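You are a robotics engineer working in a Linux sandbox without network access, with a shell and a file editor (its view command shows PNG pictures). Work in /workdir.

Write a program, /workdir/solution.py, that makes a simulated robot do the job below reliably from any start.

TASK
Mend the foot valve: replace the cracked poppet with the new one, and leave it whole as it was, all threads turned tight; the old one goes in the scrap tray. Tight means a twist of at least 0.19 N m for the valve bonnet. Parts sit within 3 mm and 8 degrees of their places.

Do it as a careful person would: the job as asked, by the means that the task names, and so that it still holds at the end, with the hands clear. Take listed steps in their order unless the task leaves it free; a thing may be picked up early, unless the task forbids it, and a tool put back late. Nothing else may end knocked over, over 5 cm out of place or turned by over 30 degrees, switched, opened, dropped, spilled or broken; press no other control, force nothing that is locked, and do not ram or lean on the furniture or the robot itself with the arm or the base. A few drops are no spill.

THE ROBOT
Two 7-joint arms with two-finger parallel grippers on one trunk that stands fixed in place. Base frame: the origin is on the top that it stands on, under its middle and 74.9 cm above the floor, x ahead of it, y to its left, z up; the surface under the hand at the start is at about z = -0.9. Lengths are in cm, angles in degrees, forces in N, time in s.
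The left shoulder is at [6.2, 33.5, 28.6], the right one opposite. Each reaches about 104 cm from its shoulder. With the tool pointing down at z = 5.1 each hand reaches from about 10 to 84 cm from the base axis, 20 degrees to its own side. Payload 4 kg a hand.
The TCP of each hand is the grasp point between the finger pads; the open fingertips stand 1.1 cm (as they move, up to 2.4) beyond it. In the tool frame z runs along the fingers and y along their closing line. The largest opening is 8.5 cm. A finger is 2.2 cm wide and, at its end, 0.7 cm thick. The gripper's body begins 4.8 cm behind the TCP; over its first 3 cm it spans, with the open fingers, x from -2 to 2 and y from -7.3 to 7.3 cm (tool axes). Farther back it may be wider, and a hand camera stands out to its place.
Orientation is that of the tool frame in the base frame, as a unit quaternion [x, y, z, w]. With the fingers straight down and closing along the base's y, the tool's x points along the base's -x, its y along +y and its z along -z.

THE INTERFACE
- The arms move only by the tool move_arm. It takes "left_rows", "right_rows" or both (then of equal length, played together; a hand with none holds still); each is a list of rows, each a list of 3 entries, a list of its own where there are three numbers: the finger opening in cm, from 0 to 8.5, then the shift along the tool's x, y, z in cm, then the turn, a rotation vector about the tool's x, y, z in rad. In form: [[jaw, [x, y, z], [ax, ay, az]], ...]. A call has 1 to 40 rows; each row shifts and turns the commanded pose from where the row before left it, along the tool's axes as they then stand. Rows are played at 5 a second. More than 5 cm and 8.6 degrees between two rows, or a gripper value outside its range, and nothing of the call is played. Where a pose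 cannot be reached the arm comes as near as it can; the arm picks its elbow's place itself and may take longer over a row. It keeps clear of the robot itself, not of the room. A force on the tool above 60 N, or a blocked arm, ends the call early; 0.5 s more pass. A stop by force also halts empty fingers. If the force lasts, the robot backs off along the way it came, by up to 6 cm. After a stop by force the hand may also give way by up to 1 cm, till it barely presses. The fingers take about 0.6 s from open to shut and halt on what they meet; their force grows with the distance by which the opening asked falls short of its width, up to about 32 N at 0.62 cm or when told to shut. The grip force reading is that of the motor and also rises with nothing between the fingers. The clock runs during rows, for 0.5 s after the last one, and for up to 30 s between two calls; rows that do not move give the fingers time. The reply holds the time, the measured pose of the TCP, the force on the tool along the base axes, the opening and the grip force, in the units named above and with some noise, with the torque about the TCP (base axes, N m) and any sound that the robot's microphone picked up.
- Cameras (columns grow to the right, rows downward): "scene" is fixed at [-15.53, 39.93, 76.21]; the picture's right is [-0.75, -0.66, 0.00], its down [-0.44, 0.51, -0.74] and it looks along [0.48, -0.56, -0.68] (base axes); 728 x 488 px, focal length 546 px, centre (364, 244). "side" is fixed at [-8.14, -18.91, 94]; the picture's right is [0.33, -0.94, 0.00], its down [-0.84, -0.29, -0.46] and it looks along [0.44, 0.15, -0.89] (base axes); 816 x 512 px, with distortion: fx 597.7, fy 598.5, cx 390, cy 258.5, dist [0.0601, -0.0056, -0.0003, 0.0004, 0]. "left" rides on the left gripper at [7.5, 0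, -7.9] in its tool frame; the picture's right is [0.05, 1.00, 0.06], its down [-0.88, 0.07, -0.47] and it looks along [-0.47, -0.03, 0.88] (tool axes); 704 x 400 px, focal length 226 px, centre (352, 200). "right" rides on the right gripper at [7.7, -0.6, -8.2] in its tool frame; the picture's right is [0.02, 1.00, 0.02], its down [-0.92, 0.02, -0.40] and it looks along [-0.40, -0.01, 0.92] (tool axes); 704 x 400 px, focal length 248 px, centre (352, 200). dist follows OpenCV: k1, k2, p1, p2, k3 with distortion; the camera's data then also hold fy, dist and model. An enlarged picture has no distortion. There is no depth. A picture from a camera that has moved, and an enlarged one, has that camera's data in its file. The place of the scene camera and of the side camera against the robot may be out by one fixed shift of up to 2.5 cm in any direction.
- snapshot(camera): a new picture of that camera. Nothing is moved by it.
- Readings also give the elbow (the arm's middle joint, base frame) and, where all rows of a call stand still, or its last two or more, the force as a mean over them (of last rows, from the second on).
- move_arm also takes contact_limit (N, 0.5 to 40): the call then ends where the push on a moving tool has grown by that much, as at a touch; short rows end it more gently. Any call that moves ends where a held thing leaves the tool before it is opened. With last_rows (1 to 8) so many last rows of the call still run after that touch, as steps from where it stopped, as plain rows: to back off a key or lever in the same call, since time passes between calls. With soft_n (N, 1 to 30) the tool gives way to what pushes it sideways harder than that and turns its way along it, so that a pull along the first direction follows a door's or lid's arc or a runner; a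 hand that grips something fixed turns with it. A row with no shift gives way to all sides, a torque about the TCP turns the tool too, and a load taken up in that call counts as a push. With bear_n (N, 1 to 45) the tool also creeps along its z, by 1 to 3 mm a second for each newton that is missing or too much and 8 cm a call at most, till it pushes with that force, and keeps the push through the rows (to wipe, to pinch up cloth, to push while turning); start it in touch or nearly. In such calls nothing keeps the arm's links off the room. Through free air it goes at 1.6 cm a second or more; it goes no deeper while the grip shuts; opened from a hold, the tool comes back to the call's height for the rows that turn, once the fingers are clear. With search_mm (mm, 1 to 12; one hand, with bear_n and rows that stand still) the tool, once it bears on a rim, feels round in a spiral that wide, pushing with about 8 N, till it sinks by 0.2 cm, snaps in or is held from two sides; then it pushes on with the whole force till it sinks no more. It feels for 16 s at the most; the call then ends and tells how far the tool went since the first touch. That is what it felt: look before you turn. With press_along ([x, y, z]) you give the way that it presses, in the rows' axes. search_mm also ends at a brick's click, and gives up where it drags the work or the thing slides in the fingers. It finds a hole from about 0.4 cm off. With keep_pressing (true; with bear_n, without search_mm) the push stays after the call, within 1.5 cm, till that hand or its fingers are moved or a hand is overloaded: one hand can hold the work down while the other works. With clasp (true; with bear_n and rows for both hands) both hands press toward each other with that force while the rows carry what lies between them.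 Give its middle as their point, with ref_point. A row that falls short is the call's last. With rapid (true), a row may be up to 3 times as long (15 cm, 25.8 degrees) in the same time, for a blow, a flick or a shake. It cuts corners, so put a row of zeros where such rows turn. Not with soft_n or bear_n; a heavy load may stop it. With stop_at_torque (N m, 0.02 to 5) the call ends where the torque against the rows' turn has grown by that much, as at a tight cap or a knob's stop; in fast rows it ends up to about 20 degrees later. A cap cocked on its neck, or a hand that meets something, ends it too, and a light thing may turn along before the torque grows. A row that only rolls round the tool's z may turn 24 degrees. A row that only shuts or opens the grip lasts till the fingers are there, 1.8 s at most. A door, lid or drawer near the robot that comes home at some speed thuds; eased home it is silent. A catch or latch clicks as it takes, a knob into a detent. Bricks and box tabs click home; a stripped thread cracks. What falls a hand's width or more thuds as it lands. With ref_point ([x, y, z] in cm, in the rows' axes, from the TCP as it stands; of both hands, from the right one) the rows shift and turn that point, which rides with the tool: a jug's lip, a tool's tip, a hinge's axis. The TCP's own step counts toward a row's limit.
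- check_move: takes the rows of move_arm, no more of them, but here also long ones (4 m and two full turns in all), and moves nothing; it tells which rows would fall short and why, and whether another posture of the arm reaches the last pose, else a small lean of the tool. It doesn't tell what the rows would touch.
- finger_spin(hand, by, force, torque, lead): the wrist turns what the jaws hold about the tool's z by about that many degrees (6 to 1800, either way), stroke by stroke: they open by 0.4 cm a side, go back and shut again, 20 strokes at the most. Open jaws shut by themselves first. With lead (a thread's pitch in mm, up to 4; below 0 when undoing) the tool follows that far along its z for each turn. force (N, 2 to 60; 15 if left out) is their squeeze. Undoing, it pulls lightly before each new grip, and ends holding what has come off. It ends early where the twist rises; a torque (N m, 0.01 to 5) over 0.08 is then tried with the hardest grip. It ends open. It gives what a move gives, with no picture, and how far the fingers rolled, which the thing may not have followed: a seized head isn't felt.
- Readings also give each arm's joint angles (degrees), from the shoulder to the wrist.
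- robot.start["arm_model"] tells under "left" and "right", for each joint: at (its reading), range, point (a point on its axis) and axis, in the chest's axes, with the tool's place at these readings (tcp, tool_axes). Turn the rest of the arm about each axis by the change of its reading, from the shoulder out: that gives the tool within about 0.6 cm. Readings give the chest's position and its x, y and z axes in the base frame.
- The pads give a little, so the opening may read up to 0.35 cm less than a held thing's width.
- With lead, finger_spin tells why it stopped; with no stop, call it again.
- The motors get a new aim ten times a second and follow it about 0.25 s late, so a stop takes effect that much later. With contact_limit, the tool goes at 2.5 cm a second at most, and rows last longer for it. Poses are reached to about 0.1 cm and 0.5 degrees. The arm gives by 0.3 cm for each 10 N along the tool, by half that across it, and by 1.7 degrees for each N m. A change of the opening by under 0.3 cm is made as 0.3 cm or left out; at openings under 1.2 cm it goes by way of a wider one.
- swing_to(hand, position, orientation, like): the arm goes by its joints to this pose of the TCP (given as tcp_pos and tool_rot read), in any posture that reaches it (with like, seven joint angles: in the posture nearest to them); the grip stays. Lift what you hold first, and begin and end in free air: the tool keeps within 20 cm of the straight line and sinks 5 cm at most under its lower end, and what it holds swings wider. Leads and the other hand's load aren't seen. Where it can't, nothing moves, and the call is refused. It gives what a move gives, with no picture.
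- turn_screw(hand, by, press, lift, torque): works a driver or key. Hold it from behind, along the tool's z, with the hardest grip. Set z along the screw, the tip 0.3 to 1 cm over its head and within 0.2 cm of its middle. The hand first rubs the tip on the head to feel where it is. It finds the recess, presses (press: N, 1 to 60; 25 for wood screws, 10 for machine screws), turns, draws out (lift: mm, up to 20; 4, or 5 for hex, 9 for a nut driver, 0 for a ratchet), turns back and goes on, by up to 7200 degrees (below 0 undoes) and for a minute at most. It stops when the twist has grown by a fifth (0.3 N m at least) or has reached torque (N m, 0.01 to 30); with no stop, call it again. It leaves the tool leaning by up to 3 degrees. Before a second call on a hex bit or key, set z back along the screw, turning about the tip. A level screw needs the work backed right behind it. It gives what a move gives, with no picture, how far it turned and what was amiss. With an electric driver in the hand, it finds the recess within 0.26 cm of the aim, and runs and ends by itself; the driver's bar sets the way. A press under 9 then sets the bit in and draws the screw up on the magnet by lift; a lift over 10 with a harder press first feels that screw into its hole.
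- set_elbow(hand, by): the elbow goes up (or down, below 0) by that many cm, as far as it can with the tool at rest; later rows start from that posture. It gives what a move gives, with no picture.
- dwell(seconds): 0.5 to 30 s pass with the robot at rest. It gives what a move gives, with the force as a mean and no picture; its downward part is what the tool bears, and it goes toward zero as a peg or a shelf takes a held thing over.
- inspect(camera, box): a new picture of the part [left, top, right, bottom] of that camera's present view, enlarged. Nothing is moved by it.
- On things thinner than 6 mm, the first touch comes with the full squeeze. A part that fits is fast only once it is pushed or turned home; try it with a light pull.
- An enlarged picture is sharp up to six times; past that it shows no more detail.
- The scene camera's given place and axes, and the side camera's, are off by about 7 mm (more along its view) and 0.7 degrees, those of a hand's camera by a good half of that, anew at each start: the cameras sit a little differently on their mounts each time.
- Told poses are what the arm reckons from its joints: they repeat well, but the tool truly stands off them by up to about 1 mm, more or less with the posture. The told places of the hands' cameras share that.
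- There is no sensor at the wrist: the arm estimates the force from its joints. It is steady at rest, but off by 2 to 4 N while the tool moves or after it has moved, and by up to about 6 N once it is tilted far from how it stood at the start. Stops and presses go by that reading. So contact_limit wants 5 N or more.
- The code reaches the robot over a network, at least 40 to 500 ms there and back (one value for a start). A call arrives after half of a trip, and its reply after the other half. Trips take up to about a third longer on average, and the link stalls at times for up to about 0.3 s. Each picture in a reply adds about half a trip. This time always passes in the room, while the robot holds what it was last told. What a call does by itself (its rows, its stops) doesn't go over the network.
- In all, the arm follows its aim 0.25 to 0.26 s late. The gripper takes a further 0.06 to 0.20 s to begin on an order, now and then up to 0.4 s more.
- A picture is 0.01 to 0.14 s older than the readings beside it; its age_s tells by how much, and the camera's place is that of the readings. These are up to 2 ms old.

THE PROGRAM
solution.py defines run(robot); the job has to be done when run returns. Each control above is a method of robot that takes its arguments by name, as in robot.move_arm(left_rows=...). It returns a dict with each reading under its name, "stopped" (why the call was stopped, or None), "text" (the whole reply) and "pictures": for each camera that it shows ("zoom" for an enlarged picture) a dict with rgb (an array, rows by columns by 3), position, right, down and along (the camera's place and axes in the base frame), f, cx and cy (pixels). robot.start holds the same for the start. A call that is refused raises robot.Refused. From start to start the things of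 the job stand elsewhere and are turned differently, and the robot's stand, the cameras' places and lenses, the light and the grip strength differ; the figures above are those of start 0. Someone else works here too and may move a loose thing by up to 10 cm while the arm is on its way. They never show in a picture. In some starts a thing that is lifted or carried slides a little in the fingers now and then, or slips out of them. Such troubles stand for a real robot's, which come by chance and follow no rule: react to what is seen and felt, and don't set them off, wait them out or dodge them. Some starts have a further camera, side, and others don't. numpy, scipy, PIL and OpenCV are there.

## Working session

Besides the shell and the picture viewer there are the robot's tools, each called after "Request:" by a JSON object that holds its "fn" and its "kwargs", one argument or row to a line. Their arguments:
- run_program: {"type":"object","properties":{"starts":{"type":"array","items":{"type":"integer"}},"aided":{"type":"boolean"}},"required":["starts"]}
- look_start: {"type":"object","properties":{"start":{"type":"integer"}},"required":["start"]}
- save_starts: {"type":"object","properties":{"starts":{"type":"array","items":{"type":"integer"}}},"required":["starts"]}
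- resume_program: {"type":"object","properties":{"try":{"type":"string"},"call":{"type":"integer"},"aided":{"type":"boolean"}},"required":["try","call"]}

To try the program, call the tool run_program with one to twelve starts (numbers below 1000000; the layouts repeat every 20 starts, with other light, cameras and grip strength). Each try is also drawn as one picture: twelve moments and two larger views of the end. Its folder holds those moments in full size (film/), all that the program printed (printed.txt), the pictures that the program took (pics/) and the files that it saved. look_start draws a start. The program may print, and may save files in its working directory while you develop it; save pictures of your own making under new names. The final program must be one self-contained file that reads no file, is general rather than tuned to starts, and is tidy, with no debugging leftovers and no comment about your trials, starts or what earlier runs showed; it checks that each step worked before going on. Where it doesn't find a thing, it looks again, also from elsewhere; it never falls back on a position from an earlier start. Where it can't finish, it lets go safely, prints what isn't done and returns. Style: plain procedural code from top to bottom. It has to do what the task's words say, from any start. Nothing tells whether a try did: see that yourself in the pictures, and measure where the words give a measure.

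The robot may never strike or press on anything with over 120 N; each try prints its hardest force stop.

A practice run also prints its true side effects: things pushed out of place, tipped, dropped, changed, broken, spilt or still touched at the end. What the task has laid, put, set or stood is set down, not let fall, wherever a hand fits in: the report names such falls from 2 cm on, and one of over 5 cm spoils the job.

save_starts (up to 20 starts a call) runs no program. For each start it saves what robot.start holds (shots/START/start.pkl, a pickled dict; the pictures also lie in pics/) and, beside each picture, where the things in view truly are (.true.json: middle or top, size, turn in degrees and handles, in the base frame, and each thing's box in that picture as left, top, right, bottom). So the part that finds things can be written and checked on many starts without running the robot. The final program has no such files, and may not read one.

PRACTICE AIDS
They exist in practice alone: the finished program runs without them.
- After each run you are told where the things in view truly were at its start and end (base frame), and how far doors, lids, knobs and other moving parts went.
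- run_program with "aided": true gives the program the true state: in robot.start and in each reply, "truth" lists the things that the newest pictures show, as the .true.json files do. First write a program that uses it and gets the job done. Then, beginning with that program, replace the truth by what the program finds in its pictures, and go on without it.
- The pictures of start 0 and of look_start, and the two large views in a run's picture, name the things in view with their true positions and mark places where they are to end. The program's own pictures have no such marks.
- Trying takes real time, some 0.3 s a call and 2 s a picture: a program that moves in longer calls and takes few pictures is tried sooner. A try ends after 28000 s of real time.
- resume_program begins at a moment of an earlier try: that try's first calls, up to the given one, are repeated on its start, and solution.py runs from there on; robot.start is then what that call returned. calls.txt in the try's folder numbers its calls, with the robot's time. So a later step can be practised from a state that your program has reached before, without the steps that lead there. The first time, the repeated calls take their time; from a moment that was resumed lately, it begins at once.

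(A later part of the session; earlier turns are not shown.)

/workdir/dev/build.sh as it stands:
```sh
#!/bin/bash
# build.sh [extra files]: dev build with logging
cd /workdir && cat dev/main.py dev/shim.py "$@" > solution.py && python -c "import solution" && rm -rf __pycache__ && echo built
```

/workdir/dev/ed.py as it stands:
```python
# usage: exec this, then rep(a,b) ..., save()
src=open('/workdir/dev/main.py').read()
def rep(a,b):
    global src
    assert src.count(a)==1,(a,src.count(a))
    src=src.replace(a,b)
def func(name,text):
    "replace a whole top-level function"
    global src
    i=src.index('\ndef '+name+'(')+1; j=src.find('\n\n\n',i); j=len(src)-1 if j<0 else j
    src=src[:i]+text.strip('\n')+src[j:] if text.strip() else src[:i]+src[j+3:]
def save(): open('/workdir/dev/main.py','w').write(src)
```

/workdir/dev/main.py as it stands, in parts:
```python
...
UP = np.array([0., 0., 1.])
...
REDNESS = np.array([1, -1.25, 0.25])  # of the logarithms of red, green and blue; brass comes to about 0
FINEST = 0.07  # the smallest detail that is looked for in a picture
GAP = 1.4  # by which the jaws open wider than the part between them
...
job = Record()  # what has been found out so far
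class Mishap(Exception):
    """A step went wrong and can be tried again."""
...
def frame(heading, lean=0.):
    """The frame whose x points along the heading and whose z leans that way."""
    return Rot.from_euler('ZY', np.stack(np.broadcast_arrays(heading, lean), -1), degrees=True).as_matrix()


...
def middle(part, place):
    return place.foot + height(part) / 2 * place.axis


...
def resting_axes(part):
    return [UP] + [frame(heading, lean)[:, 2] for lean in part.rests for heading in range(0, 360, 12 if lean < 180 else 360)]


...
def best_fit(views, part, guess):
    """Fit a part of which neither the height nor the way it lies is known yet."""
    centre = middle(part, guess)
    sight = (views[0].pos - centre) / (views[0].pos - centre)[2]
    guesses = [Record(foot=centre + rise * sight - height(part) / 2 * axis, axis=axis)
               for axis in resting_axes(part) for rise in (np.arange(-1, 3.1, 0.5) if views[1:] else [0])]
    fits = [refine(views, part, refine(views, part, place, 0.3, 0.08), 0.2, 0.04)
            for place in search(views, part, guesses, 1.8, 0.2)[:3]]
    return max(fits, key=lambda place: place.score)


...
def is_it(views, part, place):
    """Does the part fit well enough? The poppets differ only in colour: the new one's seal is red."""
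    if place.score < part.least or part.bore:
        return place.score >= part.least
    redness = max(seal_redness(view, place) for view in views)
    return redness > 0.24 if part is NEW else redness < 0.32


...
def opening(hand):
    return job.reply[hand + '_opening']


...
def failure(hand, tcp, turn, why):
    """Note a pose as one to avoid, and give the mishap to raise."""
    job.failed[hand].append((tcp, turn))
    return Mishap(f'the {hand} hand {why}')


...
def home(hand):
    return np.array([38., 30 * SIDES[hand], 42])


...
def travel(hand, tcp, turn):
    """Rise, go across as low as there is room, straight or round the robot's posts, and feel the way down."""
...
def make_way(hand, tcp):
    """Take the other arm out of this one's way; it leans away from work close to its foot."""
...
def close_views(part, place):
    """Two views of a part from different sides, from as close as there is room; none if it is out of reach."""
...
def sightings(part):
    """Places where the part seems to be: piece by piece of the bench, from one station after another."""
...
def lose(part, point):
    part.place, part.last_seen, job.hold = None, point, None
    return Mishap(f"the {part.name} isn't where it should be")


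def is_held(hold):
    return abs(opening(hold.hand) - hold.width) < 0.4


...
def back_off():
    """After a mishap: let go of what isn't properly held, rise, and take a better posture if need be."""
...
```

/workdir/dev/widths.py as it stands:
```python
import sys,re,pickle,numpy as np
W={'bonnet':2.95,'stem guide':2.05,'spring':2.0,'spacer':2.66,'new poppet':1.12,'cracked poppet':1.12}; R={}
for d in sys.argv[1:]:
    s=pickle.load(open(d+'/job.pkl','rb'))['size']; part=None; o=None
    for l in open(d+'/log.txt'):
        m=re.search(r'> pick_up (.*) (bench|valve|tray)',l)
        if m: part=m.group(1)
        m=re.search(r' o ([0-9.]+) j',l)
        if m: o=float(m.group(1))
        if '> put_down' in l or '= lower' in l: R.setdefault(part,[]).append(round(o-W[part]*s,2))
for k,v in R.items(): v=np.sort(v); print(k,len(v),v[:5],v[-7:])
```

```bash
cd /workdir && sed -n 480,900p dev/main.py
```

```text
            box = cv2.minAreaRect(np.argwhere(labels == label)[:, ::-1].astype(np.float32))
            if abs(CELL * np.sort(box[1]) - [11, 15]).max() < 2.5:
                return cv2.fillConvexPoly(np.zeros(red.shape), cv2.boxPoints(box).round().astype(int), 1) > 0
    return None


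def tray_depth():
    """How far inside the tray's rim each cell lies."""
    return CELL * ndimage.distance_transform_edt(job.tray)


def covered(part, margin=0.):
    """The heights up to which a part at its place covers the cells."""
    heights = np.zeros(BENCH.shape[:2])
    wall, level = job.size * np.array(part.outline).T
    for z in (*level, *np.arange(0, level[-1], 0.8)):
        r, centre = np.interp(z, level, wall), part.place.foot + z * part.place.axis
        top = centre[2] + r * norm(part.place.axis[:2]) - job.bench
        heights = np.maximum(heights, top * cells_near(centre, r + margin))
    return heights


def measure_room(without=None):
    """Note, for each level over each cell, how far off the nearest thing other than this part is."""
    depth = tray_depth()
    heights = np.max([job.clutter, job.fixed, 3.2 * (depth > 0) * (depth < 1.2)]
                     + [covered(part) for part in PARTS if part is not without and part.place], 0)
    if not np.array_equal(heights, job.heights):
        job.heights = heights
        job.room = CELL * (ndimage.distance_transform_edt(np.arange(0, 38, CELL) >= heights[..., None]) - 0.5)


def room_at(points):
    over = points[..., 2] - job.bench
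    level = np.clip(np.round(over / CELL), 0, job.room.shape[2] - 1).astype(int)
    return np.minimum(job.room[(*cell_of(points), level)], over)


# ---------------------------------------------------------------- choosing poses

def crowding(tcp, turn, width, load=()):
    """How hard pressed for room a hand is in these poses: 1 for each of its parts that just touches something."""
    finger = [(0, width / 2 + 0.1, 1.1, 1.1), (0, width / 2 + 0.5, 3, 1.3), (0, 0.3 * width + 2.8, 5.7, 1.6), (0, 0.13 * width + 4.4, 8, 2)]
    body = [(0, 0, 12.5, 4.8), (0, 0, 19, 5.4), (0, 0, 26, 5.4), (0, 0, 33, 6)]
    camera = [(8, -4, 12.3, 3.2), (8, 0, 12.3, 3.2), (8, 4, 12.3, 3.2), (6, 0, 16, 3.4)]
    line_of_sight = [(2.3, 0, 4.3, 0.5), (3.4, 0, 6.5, 0.5), (4.6, 0, 8.6, 0.5)]
    balls = np.array(finger + [(x, -y, z, r) for x, y, z, r in finger] + body + camera + line_of_sight)
    balls = np.vstack([balls - [0, 0, fingertip(width), 0], *load])
    centres = tcp[..., None, :] + balls[:, :3] @ np.swapaxes(turn, -1, -2)
    return np.exp(1.5 * (balls[:, 3] - room_at(centres))).sum(-1)


def stretch(hand, wrist):
    """How near the arm is to being folded up or, once it has risen, stretched out: 10 at the limit."""
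    arm = wrist - job.shoulder[hand]
    risen = np.hypot(norm(arm[..., :2]), arm[..., 2] + 12)
    return np.exp((27.5 - norm(arm)) / 1.3) + np.exp(np.minimum(risen - 69, 30) / 1.3)


def at_foot_of(hand, point):
    return norm((point - job.shoulder[hand])[..., :2]) < 19


def strain(hand, tcp, turn, width):
    """What speaks against these poses: little room, the arm's limits, and mishaps in ones like them."""
    wrist = tcp + 31 * turn[..., 2]
    roll = wrap(heading_of(turn) - bearing(wrist - job.shoulder[hand]))
    cost = crowding(tcp, turn, width) + stretch(hand, wrist) + (roll / 115) ** 4
    for place, way in job.failed[hand]:
        cost += 7 * np.exp(-(norm((tcp - place)[..., :2]) / 4) ** 2 - 2 * ((turn - way) ** 2).sum((-1, -2)))
    return cost


def fuss(hand, heading):
    """What speaks against a change of hands or of heading."""
    return abs(wrap(heading - heading_of(pose(hand)[1]))) / 100 + 2.5 * (job.stance[hand] != 'working')


def strain_holding(hold, tcp, turn):
    """The strain of a pose with this hold; on the bonnet, that of a whole stroke."""
    swept = (-STROKE / 2, 0, STROKE / 2) if hold.part is BONNET and hold.true else (0,)
    return np.max([strain(hold.hand, tcp, frame(angle) @ turn, hold.width + GAP) for angle in swept], 0)


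def free_spots(hands, size):
    """The best spots on the bench for a thing of this radius, and what speaks against each."""
    spots, room = (BENCH + job.bench * UP)[::3, ::3].reshape(-1, 3), job.room[::3, ::3, 0].ravel()
    cost = 15 * np.exp((size - room) / 1.3) + 0.07 * norm(spots - job.valve) + ((spots[:, 0] - 24) / 12) ** 4
    cost += sum(np.minimum(stretch(hand, spots + 34 * UP), limit) for hand, limit in zip(hands, (50, 3)))
    cost += 2 * at_foot_of(other(hands[0]), spots) + sum(2 * (norm((spots - tcp)[:, :2]) < 5) for tcp, _ in job.failed[hands[0]])
    best = np.argsort(cost)[:80]
    return spots[best], cost[best]


def targets(part, hand, goal):
    """Spots to set a part on and what speaks against each; the bench serves as a stop on the way."""
    if goal == 'bench':
        return free_spots([hand], radius(part))
    spots, cost = free_spots([hand, other(hand)], radius(part))
    if goal == 'valve':
        return np.vstack([spots, seated(part).foot]), np.append(cost + 25, 0)
    depth = tray_depth()[::2, ::2]
    inside = BENCH[::2, ::2][depth > 3.2] + (job.bench + 0.4) * UP
    return np.vstack([spots, inside]), np.append(cost + 25, 0.5 * norm(inside - inside.mean(0)))


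def best_put(hold, spots, price):
    """The best way to set down what is held: upright, else tipped so far that it topples, else as it lay."""
    puts = []
    price = price + 1e3 * (norm((spots - job.valve)[:, :2]) < 1) * (not hold.true)
    for lean, detour in [(0, 0), (hold.lean, 9)] + [(70, 4), (-70, 4)] * (abs(hold.lean) > 135):
        if abs(wrap(lean + hold.slant)) <= 65.5 and (lean or not detour):
            place, turn = resting(hold.part, spots[:, None], frame(HEADINGS, lean)[..., 2]), frame(HEADINGS, lean + hold.slant)
            tcp = place.foot - turn @ hold.foot
            cost = detour + price[:, None] + strain_holding(hold, tcp, turn) + abs(wrap(HEADINGS - hold.heading)) / 80
            if lean:  # there has to be room to take it from the side next
                side = hold_on(hold.part, resting(hold.part, 0 * UP, frame(0, lean)[:, 2]), hold.hand, 180 * (lean > 0), -55)
                cost += strain_holding(side, spots[:, None] + frame(HEADINGS) @ side.tcp, frame(HEADINGS) @ side.turn)
            i, j = np.unravel_index(cost.argmin(), cost.shape)
            puts.append(Record(cost=cost[i, j], tcp=tcp[i, j], turn=turn[j], place=Record(foot=place.foot[i, j], axis=place.axis[j])))
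    return min(puts, key=lambda put: put.cost)


def hold_on(part, place, hand, heading, hand_lean, offset=0.):
    """How a hand takes a part across its axis, with the middle of its pads offset along the heading.

    slant: the hand's lean against that axis; foot: the part's foot in the hand's frame; true: the hold
    is exact enough to fit the part into the valve.
    """
    lean = float(np.degrees(np.arctan2(place.axis @ frame(heading)[:, 0], place.axis[2])))
    turn, slant = frame(heading, hand_lean), wrap(hand_lean - lean)
    across = np.sin(np.radians(slant))
    if abs(lean) < 135:
        width = job.size * part.width
        tips = place.foot + frame(heading, lean) @ [offset - 0.6 * across ** 3, 0, job.size * part.grip + 1.1 * abs(across)]
    else:
        width = 2 * radius(part)
        tips = place.foot + job.size * (max(part.outline)[1] - 0.2) * place.axis - 0.9 * turn[:, 2]
    floor = place.foot[2] - underside(part, place.axis)
    tcp = tips + fingertip(width) * turn[:, 2] + max(0, floor + 0.18 + 1.1 * abs(turn[2, 0]) - tips[2]) * UP
    return Record(part=part, place=place, hand=hand, heading=heading, hand_lean=hand_lean, offset=offset, lean=lean,
                  slant=slant, width=width, tcp=tcp, turn=turn, foot=(place.foot - tcp) @ turn,
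                  true=lean == 0 and offset == 0 and (slant == 0 or part is not BONNET))


def holds_on(part, hand):
    """All the ways in which this hand could take the part."""
    places, lean = [part.place], lean_of(part.place.axis)
    if part in (SPRING, SPACER) and lean > 45:  # the same from both ends
        places.append(Record(foot=part.place.foot + height(part) * part.place.axis, axis=-part.place.axis))
    headings = wrap(bearing(part.place.axis) + np.array([0, 180])) if 0 < lean < 180 else HEADINGS
    leans = range(-65, 66, 5) if lean else [0] if part is BONNET and where(part) == 'valve' else range(-30, 31, 15)
    offsets = [0] if lean or job.room[cell_of(part.place.foot)][0] > 2.5 or where(part) == 'valve' else [0, -0.6, 0.6]
    holds = [hold_on(part, place, hand, *way) for place in places for way in lattice(headings, leans, offsets).reshape(-1, 3)]
    return [hold for hold in holds if abs(hold.slant) < 110 or lean > 135]


def best_hold(part, goal):
    """The hold that serves best for taking the part and setting it down again."""
    measure_room(part)
    options = []
    for hand in SIDES:
        spots = targets(part, hand, goal)
        for hold in holds_on(part, hand):
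            taking = strain_holding(hold, hold.tcp, hold.turn)
            if taking < 30:
                askew = abs(hold.hand_lean) / (4 if hold.lean == 0 else 60) + abs(hold.offset)
                options.append((taking + askew + fuss(hand, hold.heading) + best_put(hold, *spots).cost, hold))
    if not options:
        raise Stuck(f'no hand can get at the {part.name}')
    return min(options, key=lambda option: option[0])[1]


# ---------------------------------------------------------------- moving the hands

def other(hand):
    return 'left' if hand == 'right' else 'right'


def pose(hand):
    return np.array(job.reply[hand + '_tcp_pos']), Rot.from_quat(job.reply[hand + '_tool_rot']).as_matrix() @ FLIP


def opening(hand):
    return job.reply[hand + '_opening']


def steps_through(hand, poses, step, swing):
    """Steps that lead straight from pose to pose; the wrist rolls the way that keeps it off its stops."""
    steps = [pose(hand)]
    for end in poses:
        places, turns = map(np.array, zip(steps[-1], end))
        outward = bearing(places - job.shoulder[hand])
        headings = outward + wrap(heading_of(turns) - outward)
        leans = Rot.from_matrix(frame(-headings) @ turns).as_rotvec(degrees=True)
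        a, b = np.column_stack([places, headings, leans])
        for way in np.linspace(a, b, 2 + int(max(norm((b - a)[:3]) / step, norm((b - a)[3:]) / swing)))[1:]:
            steps.append((way[:3], frame(way[3]) @ Rot.from_rotvec(way[4:], degrees=True).as_matrix()))
    return steps


def rows_through(hand, poses, step, swing):
    steps = [(tcp, turn @ FLIP) for tcp, turn in steps_through(hand, poses, step, swing)]
    return [[job.jaw[hand], ((there - here) @ now).tolist(), Rot.from_matrix(now.T @ then).as_rotvec().tolist()]
            for (here, now), (there, then) in zip(steps, steps[1:])]


def can_go(hand, poses):
    rows = rows_through(hand, poses, 15, 40)
    try:
        return 'every row is in reach' in job.robot.check_move(**{hand + '_rows': rows})['text']
    except job.robot.Refused:
        return False


def play(hand, rows, **limits):
    """Play the rows; True if a touch ended them."""
    for first in range(0, len(rows), 40):
        job.reply = job.robot.move_arm(**{hand + '_rows': rows[first:first + 40]}, **limits)
        stopped = job.reply['stopped']
        if stopped and 'as much as was asked' in stopped:
            return True
        if stopped:
            raise Mishap(stopped)
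    return False


def failure(hand, tcp, turn, why):
    """Note a pose as one to avoid, and give the mishap to raise."""
    job.failed[hand].append((tcp, turn))
    return Mishap(f'the {hand} hand {why}')


def go(hand, *poses, step=3.5, swing=8.):
    play(hand, rows_through(hand, poses, step, swing))
    if norm(pose(hand)[0] - poses[-1][0]) > 1:
        raise failure(hand, *poses[-1], 'fell short')


def settle(hand, tcp, turn):
    """Go to a pose close by, as exactly as the arm can."""
    for _ in range(3):
        if norm(pose(hand)[0] - tcp) > 0.07 or abs(pose(hand)[1] - turn).max() > 0.009:
            go(hand, (tcp, turn), step=0.5)


def feel(hand, tcp, turn, step, force=6):
    """Go toward a pose till something is in the way, and tell how far short the hand stays.

    The force is only an estimate, so a touch counts once it comes again at the same place.
    """
    short = np.inf
    while play(hand, rows_through(hand, [(tcp, turn)], step, 4), contact_limit=force):
        before, short, step = short, norm(pose(hand)[0] - tcp), min(step, 0.2)
        if before - short < 0.15:
            break
    return norm(pose(hand)[0] - tcp)


def set_jaws(hand, width):
    job.jaw[hand] = float(np.clip(width, 0, 8.5))
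    play(hand, [[job.jaw[hand], [0, 0, 0], [0, 0, 0]]])


def swing(hand, tcp, turn, posture):
    """Bring an arm into a posture; where the robot refuses, the arm stays as it is."""
    try:
        job.reply = job.robot.swing_to(hand=hand, position=[float(v) for v in tcp], like=[float(v) for v in posture],
                                       orientation=Rot.from_matrix(turn @ FLIP).as_quat().tolist())
    except job.robot.Refused as refusal:
        print('Keeping the posture:', refusal)


def lift_elbow(hand):
    """Keep the arm's links high over the things on the bench."""
    try:
        if job.reply[hand + '_elbow'][2] < 45:
            job.reply = job.robot.set_elbow(hand=hand, by=15)
    except job.robot.Refused as refusal:
        print('Keeping the elbow:', refusal)


def home(hand):
    return np.array([38., 30 * SIDES[hand], 42])


def straighten(hand):
    """Bring an arm home in its usual posture; a wrist that has turned over is righted while held out straight."""
    joints, heading = job.reply[hand + '_joint angles'], -65 * SIDES[hand]
    if joints[5] < 0:
        held_out = job.shoulder[hand] + frame(heading) @ [61, 0, 36], frame(heading, -75)
        play(hand, rows_through(hand, [held_out], 3.5, 8))
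        swing(hand, *held_out, [65, 5, 0, 80, joints[4], -20, joints[6]])
        swing(hand, *held_out, [65, 5, 0, 80, 0, 20, 0])
        play(hand, rows_through(hand, [(home(hand), frame(0))], 3.5, 8))
    swing(hand, home(hand), frame(0), [5, 5, 0, 80, 0, 95, -5])


def clear_level():
    """The height of the TCP at which the fingers and their load pass over the open valve."""
    return job.bench + 12.2 * job.size + (norm(job.hold.foot) if job.hold else 2.4)


def travel(hand, tcp, turn):
    """Rise, go across as low as there is room, straight or round the robot's posts, and feel the way down."""
    measure_room()
    here, now = pose(hand)
    over = at_least(tcp, clear_level())
    load = [[*job.hold.foot, radius(job.hold.part)]] if job.hold else []
    ways = []
    for level in clear_level() + np.array([0, 2, 4, 7, 12, 20]):
        for detour in ([], [(at_least((here + tcp) / 2 * [0, 1, 1] + [32, 0, 0], level), frame(0))]):
            way = [(at_least(here, level), now), *detour, (at_least(tcp, level), turn)]
            steps = [step for step in steps_through(hand, way, 1.5, 10) if step[0][2] > level - 0.1]
            press = crowding(*map(np.array, zip(*steps)), max(job.jaw[hand], opening(hand)), load)
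            if press.max() < max(press[0], press[-1]) + 3:
                ways.append((3 * press.max() + 0.08 * level + 0.6 * len(detour), way + [(over, turn)]))
    way = next((way for _, way in sorted(ways, key=lambda way: way[0]) if can_go(hand, way + [(tcp, turn)])), None)
    if way is None:
        job.cramped = True
        raise failure(hand, tcp, turn, 'finds no way')
    go(hand, *way, step=2.5 if job.hold else 3.5)
    lift_elbow(hand)
    if over[2] > tcp[2] and feel(hand, tcp, turn, 0.5, 9) > 0.5 or 'leant on' in job.reply['text']:
        raise failure(hand, tcp, turn, 'met something on its way down')


def make_way(hand, tcp):
    """Take the other arm out of this one's way; it leans away from work close to its foot."""
    idle = other(hand)
    side, base = SIDES[idle], job.shoulder[idle] * FLAT
    if job.stance[idle] == 'working':
        travel(idle, np.array([30., 48 * side, 40]), frame(0))
        job.stance[idle] = 'parked'
    if job.stance[hand] == 'leaning':
        straighten(hand)
    job.stance[hand] = 'working'
    inward = np.clip(-side * bearing(tcp - base), 0, 90)
    if at_foot_of(idle, tcp) and (job.stance[idle] == 'parked' or abs(inward - job.inward) > 15):
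        if job.stance[idle] == 'leaning':
            travel(hand, home(hand), frame(0))
        swing(idle, base + frame(side * (113 - inward)) @ [28, 0, 35.6], frame(side * (68 - inward)), [inward, -30, 70, 100, 30, 100, 0])
        job.stance[idle], job.inward = 'leaning', inward


def stand_at(hand, station):
    if norm(pose(hand)[0] - station) > 1:
        make_way(hand, station)
        job.jaw[hand] = 8.5
        travel(hand, station, frame(0))


def stations_near(point):
    """The places to look from, each with its hand; those that look down on the point come first."""
    stations = [(hand, np.array(station) * [1., side, 1]) for hand, side in SIDES.items() for station in STATIONS]
    return sorted(stations, key=lambda station: norm((station[1] - point)[:2] - [6, 0]))


# ---------------------------------------------------------------- finding a part

def close_views(part, place):
    """Two views of a part from different sides, from as close as there is room; none if it is out of reach."""
    measure_room()
    headings, leans, backs = lattice(HEADINGS, range(-30, 31, 15), [0, 6, 12, 20]).reshape(-1, 3).T
    turns = frame(headings, leans)
    tcps = middle(part, place) * FLAT + (top(part, place) + 3) * UP + (fingertip(6) + backs[:, None]) * turns[..., 2]
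    price = 2 * crowding(tcps, turns, 6) + abs(leans) / 15 + 0.3 * backs
    costs = {hand: price + strain(hand, tcps, turns, 6) + fuss(hand, headings) for hand in SIDES}
    hand = min(SIDES, key=lambda hand: costs[hand].min())
    first = costs[hand].argmin()
    second = np.argmin(costs[hand] + np.maximum(0, 85 - abs(wrap(headings - headings[first]))) / 15)
    views = []
    for choice in (first, second) if costs[hand][first] < 15 else ():
        make_way(hand, tcps[first])
        job.jaw[hand] = 6.
        travel(hand, tcps[choice], turns[choice])
        views.append(look_at(hand, part, place, 1.5))
    return views


def floor_under(point):
    """The spot of the bench, the plate or the tray under a point."""
    cell = cell_of(point)
    return point * FLAT + (job.bench + 0.4 * job.tray[cell] + 0.8 * (job.fixed[cell] > 0)) * UP


def sightings(part):
    """Places where the part seems to be: piece by piece of the bench, from one station after another."""
    if norm((part.last_seen - job.valve)[:2]) < 3:
        if part in (GUIDE, SPRING, SPACER):  # it may hang on the tip of the poppet's stem
            yield Record(foot=seated(NEW).foot + (height(NEW) - 1) * UP, axis=UP)
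        yield seated(part)
    ruled_out = [middle(each, each.place) for each in PARTS if each.place and where(each) != 'valve']
    tiles = part.last_seen * FLAT + lattice(np.arange(-54, 55, 18), np.arange(-90, 91, 30), [job.bench]).reshape(-1, 3)
    tiles = sorted((tile for tile in tiles if -12 < tile[0] < 60 and abs(tile[1]) < 66), key=lambda tile: norm(tile - part.last_seen))
    for hand, station in stations_near(part.last_seen):
        waiting = [tile for tile in tiles if norm((station - tile)[:2] - [8, 0]) < 33]
        while waiting:
            tile = waiting.pop(0)
            stand_at(hand, station)
            spots = [floor_under(spot) for spot in tile + lattice([-6, 0, 6], [-12, -6, 0, 6, 12], [0]).reshape(-1, 3)]
            guesses = [resting(part, spot, axis) for spot in spots for axis in resting_axes(part)]
            guesses = [guess for guess in search([look(hand, tile, 13)], part, guesses, 3, 0.25)
                       if guess.score > 0.5 * part.least and job.clutter[cell_of(middle(part, guess))] < 25]
            for guess in apart(part, guesses, ruled_out):
                stand_at(hand, station)
                view = look_at(hand, part, guess, 1)
                place = best_fit([view], part, guess)
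                if is_it([view], part, place):
                    yield place
                    if norm(pose(hand)[0] - station) > 1:  # it may have been moved while the hand came closer
                        waiting.insert(0, floor_under(middle(part, place)))
                    ruled_out.append(middle(part, guess))


def hunt(part):
    """Find a part that isn't where it was, and how it lies."""
    for guess in sightings(part):
        views = close_views(part, guess)
        place = views and best_fit(views, part, guess)
        if place and is_it(views, part, place):
```

```bash
cd /workdir && sed -n 900,1260p dev/main.py; cat dev/shim.py
```

```text
        if place and is_it(views, part, place):
            centre, lean = middle(part, place), lean_of(place.axis)
            lean = next((rest for rest in (0, *part.rests) if abs(rest - lean) < max(8, 45 / max(height(part), 2 * radius(part)))), lean)
            axis = frame(bearing(place.axis), lean)[:, 2].round(9)
            part.place = Record(foot=centre - height(part) / 2 * axis, axis=axis)
            if norm(resting(part, floor_under(centre), axis).foot - part.place.foot) < 0.35:
                part.place = resting(part, floor_under(centre), axis)
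            return
    raise Stuck(f"the {part.name} can't be found")


# ---------------------------------------------------------------- handling the parts

def lose(part, point):
    part.place, part.last_seen, job.hold = None, point, None
    return Mishap(f"the {part.name} isn't where it should be")


def is_held(hold):
    return abs(opening(hold.hand) - hold.width) < 0.4


def look_again(hand, part, place):
    """Check from close by that a part is at this place, and note where exactly."""
    part.place = locate(hand, part, place, 1.2)
    if not part.place:
        raise lose(part, middle(part, place))
    if part in (OLD, NEW, SPACER) and where(part) == 'valve':
        job.valve[:2] = (job.valve[:2] + 2 * part.place.foot[:2]) / 3


def just_over(hold, place, tcp):
    """Where the TCP is when the fingertips have risen clear of the part."""
    return tcp * FLAT + (max(top(hold.part, place) + 0.9, place.foot[2] + 3) + 2.5) * UP


def reach_for(part, goal):
    """Put the open fingers round a part, after a last look at it, and give the hold."""
    hold = best_hold(part, goal)
    hand = hold.hand
    make_way(hand, hold.tcp)
    job.jaw[hand] = float(hold.width + GAP)
    travel(hand, just_over(hold, hold.place, hold.tcp), hold.turn)
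    look_again(hand, part, hold.place)
    heading = hold.heading + wrap(bearing(part.place.axis) - bearing(hold.place.axis)) * (0 < abs(hold.lean) < 180)
    hold = hold_on(part, part.place, hand, heading, hold.hand_lean, hold.offset)
    settle(hand, just_over(hold, hold.place, hold.tcp), hold.turn)
    short = feel(hand, hold.tcp, hold.turn, 0.35, 7)
    if short > (0.35 if where(part) == 'valve' else min(1, 0.45 * (top(part, part.place) - job.bench))):
        lose(part, middle(part, part.place))
        raise failure(hand, hold.tcp, hold.turn, f"can't get round the {part.name}")
    if short > 0.35:  # a finger rests on something beside it
        hold.tcp, hold.true = pose(hand)[0] + 0.15 * UP, False
        go(hand, (hold.tcp, hold.turn))
    return hold


def unscrew(hold):
    """Turn the bonnet stroke by stroke, until it follows a light pull."""
    hand, tcp = hold.hand, hold.tcp
    first, last = frame(hold.heading - STROKE / 2), frame(hold.heading + STROKE / 2)
    for _ in range(24):
        go(hand, (tcp, first))
        set_jaws(hand, 0)
        tcp = tcp + PITCH * STROKE / 360 * UP
        go(hand, (tcp, last))
        play(hand, rows_through(hand, [(tcp + 0.9 * UP, pose(hand)[1])], 0.15, 4), contact_limit=12)
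        if pose(hand)[0][2] > tcp[2] + 0.75:
            return
        set_jaws(hand, hold.width + 1)
    raise Stuck("the bonnet doesn't come off")


def pick_up(part, goal):
    hold = reach_for(part, goal)
    hand = hold.hand
    if part is BONNET and where(part) == 'valve':
        unscrew(hold)
    else:
        set_jaws(hand, 0)
        tcp, turn = pose(hand)
        hold.foot = (hold.place.foot - tcp) @ turn * [1, 0, 1]
    if not is_held(hold):
        raise lose(part, middle(part, part.place))
    job.hold, part.place = hold, None
    tcp, turn = hold.tcp * FLAT + pose(hand)[0] * UP, frame(heading_of(pose(hand)[1]), hold.hand_lean)
    if feel(hand, tcp + 3 * UP, turn, 0.5, 14) > 0.5:
        feel(hand, tcp, turn, 0.3)
        lose(part, tcp)
        raise failure(hand, tcp, turn, f"can't lift the {part.name}")
    go(hand, (at_least(tcp + 3 * UP, clear_level()), turn), step=1.5)


def lower(hold, put):
    """Lower what is held till it bears; True if it has then got to its place."""
    hand, part = hold.hand, hold.part
    fitting = in_valve(part, put.place)
    slack = 1.15 if (part is BONNET if fitting else not hold.true) else 0.35  # the bonnet comes to rest on its thread
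    for nudge in [(0, 0), (1, 0), (-1, 0), (0, 1), (0, -1), (1, 1), (-1, -1), (1, -1), (-1, 1)][:9 if fitting else 1]:
        tcp = put.tcp + 0.2 * frame(heading_of(put.turn))[:, :2] @ nudge
        settle(hand, tcp * FLAT + pose(hand)[0] * UP, put.turn)
        early = feel(hand, tcp - UP, put.turn, 0.15) - 1
        if not is_held(hold):
            raise lose(part, put.place.foot)
        if early < slack:
            return early > -0.8
        heights = np.arange(0, early + 0.3, 0.06)  # it may have slid down in the fingers
        guesses = [Record(foot=put.place.foot + tcp - put.tcp + up * UP, axis=put.place.axis) for up in heights]
        if early < slack + 1.3 and (search([look_at(hand, part, guesses[0], 1)], part, guesses, 0, 0.08)[0].foot - put.place.foot)[2] < slack:
            return True
        go(hand, (pose(hand)[0] + 0.6 * UP, put.turn))
    return False


def put_down(goal):
    hold = job.hold
    hand, part = hold.hand, hold.part
    measure_room()
    put = best_put(hold, *targets(part, hand, goal))
    make_way(hand, put.tcp)
    travel(hand, put.tcp * FLAT + (clear_level() if part.bore and in_valve(part, put.place) else put.tcp[2] + 3.5) * UP, put.turn)
    if not lower(hold, put):
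        hold.true = False
        raise failure(hand, put.tcp, put.turn, f"can't set the {part.name} down there")
    job.hold, part.place = None, Record(foot=put.place.foot + (pose(hand)[0] - put.tcp) * FLAT, axis=put.place.axis)
    if part is BONNET and where(part) == 'valve':
        part.place.foot += 0.65 * UP
    set_jaws(hand, hold.width + GAP)
    go(hand, (just_over(hold, part.place, pose(hand)[0]), put.turn), step=1)
    look_again(hand, part, part.place)


def back_off():
    """After a mishap: let go of what isn't properly held, rise, and take a better posture if need be."""
    hand = min(SIDES, key=lambda hand: (job.stance[hand] != 'working', pose(hand)[0][2]))
    if job.hold and not is_held(job.hold):
        lose(job.hold.part, pose(hand)[0])
    if not job.hold and job.jaw[hand] == 0:
        set_jaws(hand, max(opening(hand), 2.5) + GAP)
    tcp, turn = pose(hand)
    if tcp[2] < clear_level() - 0.5:
        homeward = Rot.from_rotvec(0.07 * job.cramped * frame(bearing(home(hand) - tcp))[:, 1]).as_matrix()
        feel(hand, at_least(tcp, clear_level()), homeward @ turn, 0.5, 20)
    if job.cramped:
        make_way(hand, home(hand))
        travel(hand, home(hand), frame(0))
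        straighten(hand)
        job.cramped = False


def keep_at(step, *details):
    """Take a step again and again, backing off after each mishap, until it reports that it is done."""
    mishaps, shaken = 0, False
    for _ in range(40):
        try:
            if shaken:
                back_off()
            shaken = False
            if step(*details):
                return
        except (Mishap, job.robot.Refused) as mishap:
            print('Trying again:', mishap)
            mishaps, shaken = mishaps + 1, True
            if mishaps > 12:
                break
    raise Stuck('too many tries have failed')


def bring(part, goal):
    """One step toward having the part in the valve, in the tray or on the bench; True once it is there."""
    if job.hold:
        put_down(goal)
    elif not part.place:
        hunt(part)
    elif where(part) != goal:
        pick_up(part, goal)
    return part.place and where(part) == goal


def tighten():
    """Turn the bonnet until the twist stops it twice running; True if it then sits as low as it did at first."""
    keep_at(bring, BONNET, 'valve')
    hold = reach_for(BONNET, 'valve')
    hand, stops = hold.hand, 0
    tcp = job.valve + (job.size * (BONNET.seat + BONNET.grip) + 0.4 + fingertip(hold.width)) * UP
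    for _ in range(24):
        go(hand, (tcp, frame(hold.heading + STROKE / 2)))
        job.reply = job.robot.finger_spin(hand=hand, by=STROKE, force=30, torque=TWIST, lead=10 * PITCH)
        stops = stops + 1 if 'rose to the torque' in job.reply['text'] else 0
        set_jaws(hand, hold.width + GAP)
        if stops == 2:
            break
    go(hand, (tcp, hold.turn), (just_over(hold, BONNET.place, tcp), hold.turn), step=1)
    BONNET.place = refine(close_views(BONNET, seated(BONNET)), BONNET, seated(BONNET), 0.5)
    if stops == 2 and BONNET.place.foot[2] < seated(BONNET).foot[2] + 0.3:
        return True
    keep_at(bring, BONNET, 'bench')
    return False


# ---------------------------------------------------------------- the job

def take_stock(robot):
    start, level = robot.start, np.zeros(BENCH.shape[:2])
    vars(job).update(
        robot=robot, reply=start, hold=None, cramped=False, size=1., bench=-0.5, valve=0 * UP, whole_view={}, heights=None,
        clutter=level, fixed=level, tray=level > 0, jaw=dict.fromkeys(SIDES, 8.5), stance=dict.fromkeys(SIDES, 'working'),
        mount_error=dict.fromkeys(SIDES, 0 * UP), failed={hand: [] for hand in SIDES},
        shoulder={hand: FLAT * start['arm_model'][hand]['point'][0] + UP * start['arm_model'][hand]['point'][1]
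                  + start['chest position'] for hand in SIDES})
    for part in PARTS:
        part.place, part.pieces = None, edge_pieces(part)


def ready_arms():
    """Bring both arms, high over the bench, into a posture in which the wrists can roll either way."""
    for hand in SIDES:
        tcp, turn = pose(hand)
        play(hand, rows_through(hand, [(tcp * FLAT + 42 * UP, turn)], 3.5, 8))
    for hand in sorted(SIDES, key=lambda hand: -SIDES[hand] * pose(hand)[0][1]):
        tcp, turn = pose(hand)
        play(hand, rows_through(hand, [(np.array([min(tcp[0], 40), tcp[1], 42]), turn)], 3.5, 8))
        straighten(hand)
    return True


def check_camera(hand):
    """Measure how the hand's camera sits, against another background if the pads don't stand out."""
    job.whole_view[hand] = look(hand)
    fits = []
    for station in STATIONS:
        stand_at(hand, np.array(station) * [1., SIDES[hand], 1])
        views = []
        for width in (5, 1.5):
            set_jaws(hand, width)
            tcp, turn = pose(hand)
            views.append(look(hand, tcp + turn @ [1.1, 0, -0.3], 2.4))
        set_jaws(hand, 8.5)
        fits.append(mount_error(views))
        if fits[-1][1] > 0.8:
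            break
    job.mount_error[hand] = max(fits, key=lambda fit: fit[1])[0]
    job.whole_view[hand] = look(hand)
    return True


def overviews(stations):
    views = []
    for hand, station in stations:
        stand_at(hand, station)
        views.append(look(hand))
    return views


def map_bench(views, stations):
    """Look over the bench from some more stations; True if the views then show the valve and the tray."""
    views += overviews([(hand, np.array(station) * [1., side, 1]) for hand, side in SIDES.items() for station in stations])
    spots = lattice(np.arange(2, 51, 6), np.arange(-42, 43, 6), job.bench + np.array([-0.6, 0.6])).reshape(-1, 3)
    bonnet = search(views, BONNET, [Record(foot=spot + BONNET.seat * UP, axis=UP) for spot in spots], 3, 0.5)[0]
    tray = find_tray(views)
    if tray is None or bonnet.score < 0.2:
        return False
    job.valve, job.tray, BONNET.place = bonnet.foot * FLAT + job.bench * UP, tray, bonnet
    job.fixed = fixed_things(views)
    gap = CELL * ndimage.distance_transform_edt((job.fixed == 0) & ~tray)
    hidden = gap < np.interp(BENCH[..., 0], [6, 10, 18], [30, 6, 3])  # by the things that are known
    job.clutter = np.minimum(skyline(views), np.where(hidden, 0.5, 30))
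    return True


def touch_bench():
    """Find the bench's height with the fingertips."""
    measure_room()
    hand = min(SIDES, key=lambda hand: stretch(hand, job.valve + 42 * UP))
    spot = free_spots([hand], 4)[0][0]
    turn = frame(HEADINGS[np.argmin(strain(hand, spot + 2.6 * UP, frame(HEADINGS), 2) + fuss(hand, HEADINGS))])
    make_way(hand, spot)
    job.jaw[hand] = 2.
    travel(hand, spot + 4.5 * UP, turn)
    if not 0.3 < feel(hand, spot, turn, 0.15) < 4.1:
        raise failure(hand, spot, turn, "doesn't find the bench")
    job.bench = job.valve[2] = pose(hand)[0][2] - fingertip(opening(hand))
    return True


def measure_valve():
    """Find the valve's axis and size from close by, and from them the places of the parts inside."""
    views, fits = close_views(BONNET, seated(BONNET)), []
    for job.size in np.arange(0.9, 1.1, 0.005):
        fits.append((refine(views, BONNET, search(views, BONNET, [seated(BONNET)], 1.5, 0.1)[0], 0), job.size))
    bonnet, job.size = max(fits, key=lambda fit: fit[0].score)
    job.valve[:2] = bonnet.foot[:2]
    for part in (BONNET, GUIDE, SPRING, SPACER, OLD):
        part.place = seated(part)
    return bonnet.score > 0.85 * BONNET.least


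def find_new_poppet():
    NEW.last_seen = job.valve - [3, 0, 0]
    hunt(NEW)
    job.clutter = np.where(covered(NEW, 1) > 0, 0, job.clutter)
    return True


def survey():
    for hand in SIDES:
        keep_at(check_camera, hand)
    views = []
    if not (map_bench(views, STATIONS[:2]) or map_bench(views, STATIONS[2:])):
        raise Stuck("the valve or the scrap tray can't be found")
    for step in (touch_bench, measure_valve, find_new_poppet):
        keep_at(step)


def check_scrap():
    """Look at the tray afresh, as someone may have moved it; True if the cracked poppet is in it."""
    stations = stations_near(BENCH[job.tray].mean(0))
    tray = find_tray(overviews([station for station in stations if station[0] == stations[0][0]][1::-1]))
    job.tray = job.tray if tray is None else tray
    if OLD.place:
        look_again(stations[0][0], OLD, OLD.place)
    if OLD.place and where(OLD) == 'tray':
        return True
    keep_at(bring, OLD, 'tray')
    return False


def hands_clear():
    """Set down what is still held and take both hands up out of the way."""
    if job.hold:
        put_down('bench')
    for hand in SIDES:
        if job.stance[hand] == 'working':
            back_off()
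            stand_at(hand, home(hand))
    return True


def run(robot):
    take_stock(robot)
    steps = [('get the arms ready', keep_at, ready_arms), ('find the things', survey)]
    steps += [(f'take off the {part.name}', keep_at, bring, part, 'bench') for part in (BONNET, GUIDE, SPRING, SPACER)]
    steps += [('scrap the cracked poppet', keep_at, bring, OLD, 'tray')]
    steps += [(f'fit the {part.name}', keep_at, bring, part, 'valve') for part in (NEW, SPACER, SPRING, GUIDE, BONNET)]
    steps += [('tighten the bonnet', keep_at, tighten), ('check the scrap tray', keep_at, check_scrap)]
    try:
        while steps:
            steps[0][1](*steps[0][2:])
            del steps[0]
        print('The valve is mended.')
    except (Stuck, Mishap, robot.Refused) as trouble:
        print(f'Stopping: {trouble}. Not done:', ', '.join(step[0] for step in steps))
    try:
        keep_at(hands_clear)
    except Stuck:
        print("Not done: the hands couldn't be taken clear.")

# ======== DEV SHIM ========
import builtins, pickle, time, functools, traceback
np.set_printoptions(precision=2, suppress=True, linewidth=200)
DEV = dict(n=0, depth=0, truth=[], tag='', rgb=None)
def log(*a):
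    with open('log.txt', 'a') as f: builtins.print('%6.1f' % job.reply['time_s'], ' ' * DEV['depth'], *a, file=f)
def print(*a):
    log('PRINT', *a); builtins.print('%.0f' % job.reply['time_s'], *[str(x)[:150] for x in a])
def short(x):
    if isinstance(x, Record):
        d = vars(x)
        if 'outline' in d: return x.name
        if 'tone' in d: return 'view'
        if 'slant' in d: return f'hold({x.hand} h{x.heading:.0f} l{x.hand_lean:.0f} s{x.slant:.0f} tcp{x.tcp} foot{x.foot})'
        return '{' + ' '.join(f'{k}={short(v)}' for k, v in d.items()) + '}'
    if isinstance(x, np.ndarray):
        if x.shape == (3, 3): return 'h%.0f/l%.0f' % (heading_of(x), -np.degrees(np.arcsin(np.clip(x[2, 0], -1, 1))))
        return str(x) if x.size < 8 else 'array'
    if isinstance(x, (list, tuple)): return '[' + ', '.join(short(v) for v in x[:4]) + ']'
    if isinstance(x, (float, np.floating)): return '%.2f' % x
    return getattr(x, '__name__', str(x))
def traced(name, enter=False, extra=None):
    f = globals()[name]
    @functools.wraps(f)
    def g(*a, **k):
        if enter: log('>', name, *map(short, a)); DEV['depth'] += 1; tag, DEV['tag'] = DEV['tag'], name
        t = time.process_time()
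        try: r = f(*a, **k)
        finally:
            if enter: DEV['depth'] -= 1; DEV['tag'] = tag
        if r is not None or not enter: log('=', name, *([] if enter else map(short, a)), '->', short(r), 'cpu %.1f' % (time.process_time() - t), extra(r, *a) if extra else '')
        return r
    globals()[name] = g
TN = {'bonnet': 'valve bonnet', 'spring': 'valve spring', 'spacer': 'spring spacer'}
def terr(part, place):
    for x in DEV['truth']:
        if x['name'] == TN.get(part.name, part.name) and 'centre' in x:
            return 'TRUTH %s tilt %s' % (x['centre'], x.get('tilt')) + (' ERR %s' % (middle(part, place) - x['centre']) if place else '')
    return ''
for _n in 'pick_up put_down hunt unscrew tighten touch_bench close_views check_camera check_scrap lower back_off hands_clear'.split(): traced(_n, True)
traced('map_bench', True, lambda r, *a: f'valve {job.valve} {short(BONNET.place)} tray {BENCH[job.tray].mean(0) if r else None}')
traced('measure_valve', True, lambda r: f'valve {job.valve} size {job.size:.3f} ' + terr(BONNET, BONNET.place))
traced('best_hold', extra=lambda h, *a: 'strain %.1f' % strain_holding(h, h.tcp, h.turn))
traced('locate', extra=lambda r, h, p, *a: terr(p, r)); traced('best_fit', extra=lambda r, v, p, *a: terr(p, r)); traced('mount_error'); traced('is_it')
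_refine = refine
def refine(views, part, place, *a):
    r = _refine(views, part, place, *a)
    if len(a) < 2 and a != (0,): log('refine', part.name, len(views), short(r), 'moved', r.foot - place.foot)
    return r
_look = look
def look(hand, point=None, half=None):
    v = _look(hand, point, half); DEV['n'] += 1
    d = {k: x for k, x in vars(v).items() if k not in ('tone', 'fields')}
    d.update(png=cv2.imencode('.png', DEV['rgb'])[1], truth=DEV['truth'], cam=hand, state=dict(size=job.size, bench=job.bench, valve=job.valve.copy()))
    name = 'w%03d_%s.pkl' % (DEV['n'], DEV['tag']); pickle.dump(d, open(name, 'wb')); log('look', name, short(point))
    return v
class Proxy:
    def __init__(s, robot): s.robot = robot; s.start = robot.start; s.Refused = robot.Refused
    def __getattr__(s, name):
        def call(**k):
            try: r = getattr(s.robot, name)(**k)
            except s.Refused as e: log('REFUSED', name, str(e)[:300]); raise
            h = k.get('hand') or ('left' if 'left_rows' in k else 'right')
            text = [l for l in r['text'].split('\n') if not l.startswith(('left_', 'right_', 'chest', 'time_s'))]
            if name in ('snapshot', 'inspect'):
                DEV['truth'] = r.get('truth') or []; DEV['rgb'] = r['pictures'][k['camera'] if name == 'snapshot' else 'zoom']['rgb']
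            elif name == 'check_move':
                if 'every row' not in r['text']: log('CHECK', r['text'][:330].replace('\n', ' '))
            else:
                R = Rot.from_quat(r[h + '_tool_rot']).as_matrix() @ FLIP
                log('.', name[:4], h[0], len(k.get(h + '_rows', [])), k.get('contact_limit', ''), r[h + '_tcp_pos'], short(R), 'F', r[h + '_contact_force'], 'Mz', r[h + '_moment'][2], 'o', r[h + '_opening'], 'j', [int(x) for x in r[h + '_joint angles']], 'ez', int(r[h + '_elbow'][2]), *[t.replace("the force on the tool changed by as much as was asked; the commanded pose now lies on the row's line, as far along as the tool got", 'TOUCH') for t in text])
            return r
        return call
_run = run
def run(robot):
    try: (globals().get('scenario') or _run)(Proxy(robot))
    except Exception: builtins.print(traceback.format_exc()[-900:])
    pickle.dump({k: v for k, v in vars(job).items() if k in ('size', 'bench', 'valve', 'clutter', 'fixed', 'tray', 'heights')}, open('job.pkl', 'wb'))
```

```bash
cd /workdir && cp dev/main.py dev/main_023.py && cat > /tmp/e1.py <<'EOF'
exec(open('/workdir/dev/ed.py').read())
# 1 posture
rep("    if joints[5] < 0:\n        held_out", "    if joints[5] < 0 and not job.hold:\n        held_out")
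rep('''def stand_at(hand, station):''', '''def start_afresh(hand):
    make_way(hand, home(hand))
    travel(hand, home(hand), frame(0))
    straighten(hand)


def stand_at(hand, station):''')
rep('''        make_way(hand, home(hand))
        travel(hand, home(hand), frame(0))
        straighten(hand)
        job.cramped = False''', '''        start_afresh(hand)
        job.cramped = False''')
rep('''    hand = hold.hand
    make_way(hand, hold.tcp)
    job.jaw''', '''    hand = hold.hand
    if is_contorted(hand):
        start_afresh(hand)
    make_way(hand, hold.tcp)
    job.jaw''')
rep('''def straighten(hand):''', '''def is_contorted(hand):
    joints = job.reply[hand + '_joint angles']
    return joints[5] < 0 or abs(joints[2]) > 110


def straighten(hand):''')
# 2 is_held
rep("    return abs(opening(hold.hand) - hold.width) < 0.4", "    return -0.4 < opening(hold.hand) - hold.width < 0.2")
rep('''    if not is_held(hold):
        raise lose(part, middle(part, part.place))
    job.hold, part.place = hold, None''', '''    if not is_held(hold):
        lose(part, middle(part, part.place))
        raise failure(hand, hold.tcp, hold.turn, f"gets no grip on the {part.name}")
    job.hold, part.place = hold, None''')
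# 3 propped leans
rep("FINEST = ", "PROPPED = (25, 70)  # leans that are tried for a part that may rest against something\nFINEST = ")
func('resting_axes', '''
def axes_at(leans):
    return [UP] + [frame(heading, lean)[:, 2] for lean in leans for heading in range(0, 360, 12 if lean < 180 else 360)]
''')
rep("for axis in resting_axes(part) for rise in", "for axis in axes_at(part.rests + PROPPED) for rise in")
rep("for spot in spots for axis in resting_axes(part)]", "for spot in spots for axis in axes_at(part.rests + PROPPED * (not part.bore))]")
# 4, 5 close views
rep('''"""Two views of a part from different sides, from as close as there is room; none if it is out of reach."""''',
    '''"""Two views of a part from different sides, from as close as there is room."""''')
rep('''    views = []
    for choice in (first, second) if costs[hand][first] < 15 else ():''', '''    if costs[hand][first] > 15:
        raise Mishap(f'no hand gets near enough to look at the {part.name}')
    views = []
    for choice in (first, second):''')
rep('''def hunt(part):
    """Find a part that isn't where it was, and how it lies."""
    for guess in sightings(part):
        views = close_views(part, guess)
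        place = views and best_fit(views, part, guess)
        if place and is_it(views, part, place):
''', '''def confirm(part, guess):
    """The part's place, if close views show it near the guess; None if they don't or can't be had."""
    for _ in range(3):
        try:
            views = close_views(part, guess)
        except Mishap:
            back_off()
        else:
            place = best_fit(views, part, guess)
            return place if is_it(views, part, place) else None
    return None


def hunt(part):
    """Find a part that isn't where it was, and how it lies."""
    for guess in sightings(part):
        place = confirm(part, guess)
        if place:
''')
save()
EOF
python /tmp/e1.py && grep -n resting_axes dev/*.py | grep -v main_0 ; python dev/widths.py runs/015_* runs/014_* 2>&1 | tail -20; dev/build.sh
```

```text
dev/ranks.py:29:    guesses = [resting(part, spot, axis) for spot in spots for axis in resting_axes(part)]
bonnet 74 [-0.18 -0.18 -0.16 -0.16 -0.16] [0.07 0.07 0.08 0.08 0.09 0.09 0.09]
stem guide 74 [-0.03 -0.03 -0.03 -0.03 -0.02] [0.04 0.05 0.05 0.05 0.05 0.05 0.05]
spring 73 [-0.06 -0.06 -0.06 -0.06 -0.04] [0.03 0.03 0.03 0.03 0.03 0.05 0.05]
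spacer 74 [-0.1  -0.1  -0.09 -0.09 -0.09] [0.01 0.01 0.01 0.04 0.04 0.04 0.04]
cracked poppet 39 [-0.02 -0.02 -0.01 -0.01 -0.01] [0.01 0.01 0.01 0.02 0.02 0.02 0.02]
new poppet 80 [-0.02 -0.02 -0.01  0.   -0.  ] [0.02 0.02 0.02 0.02 0.03 0.04 0.04]
built
```

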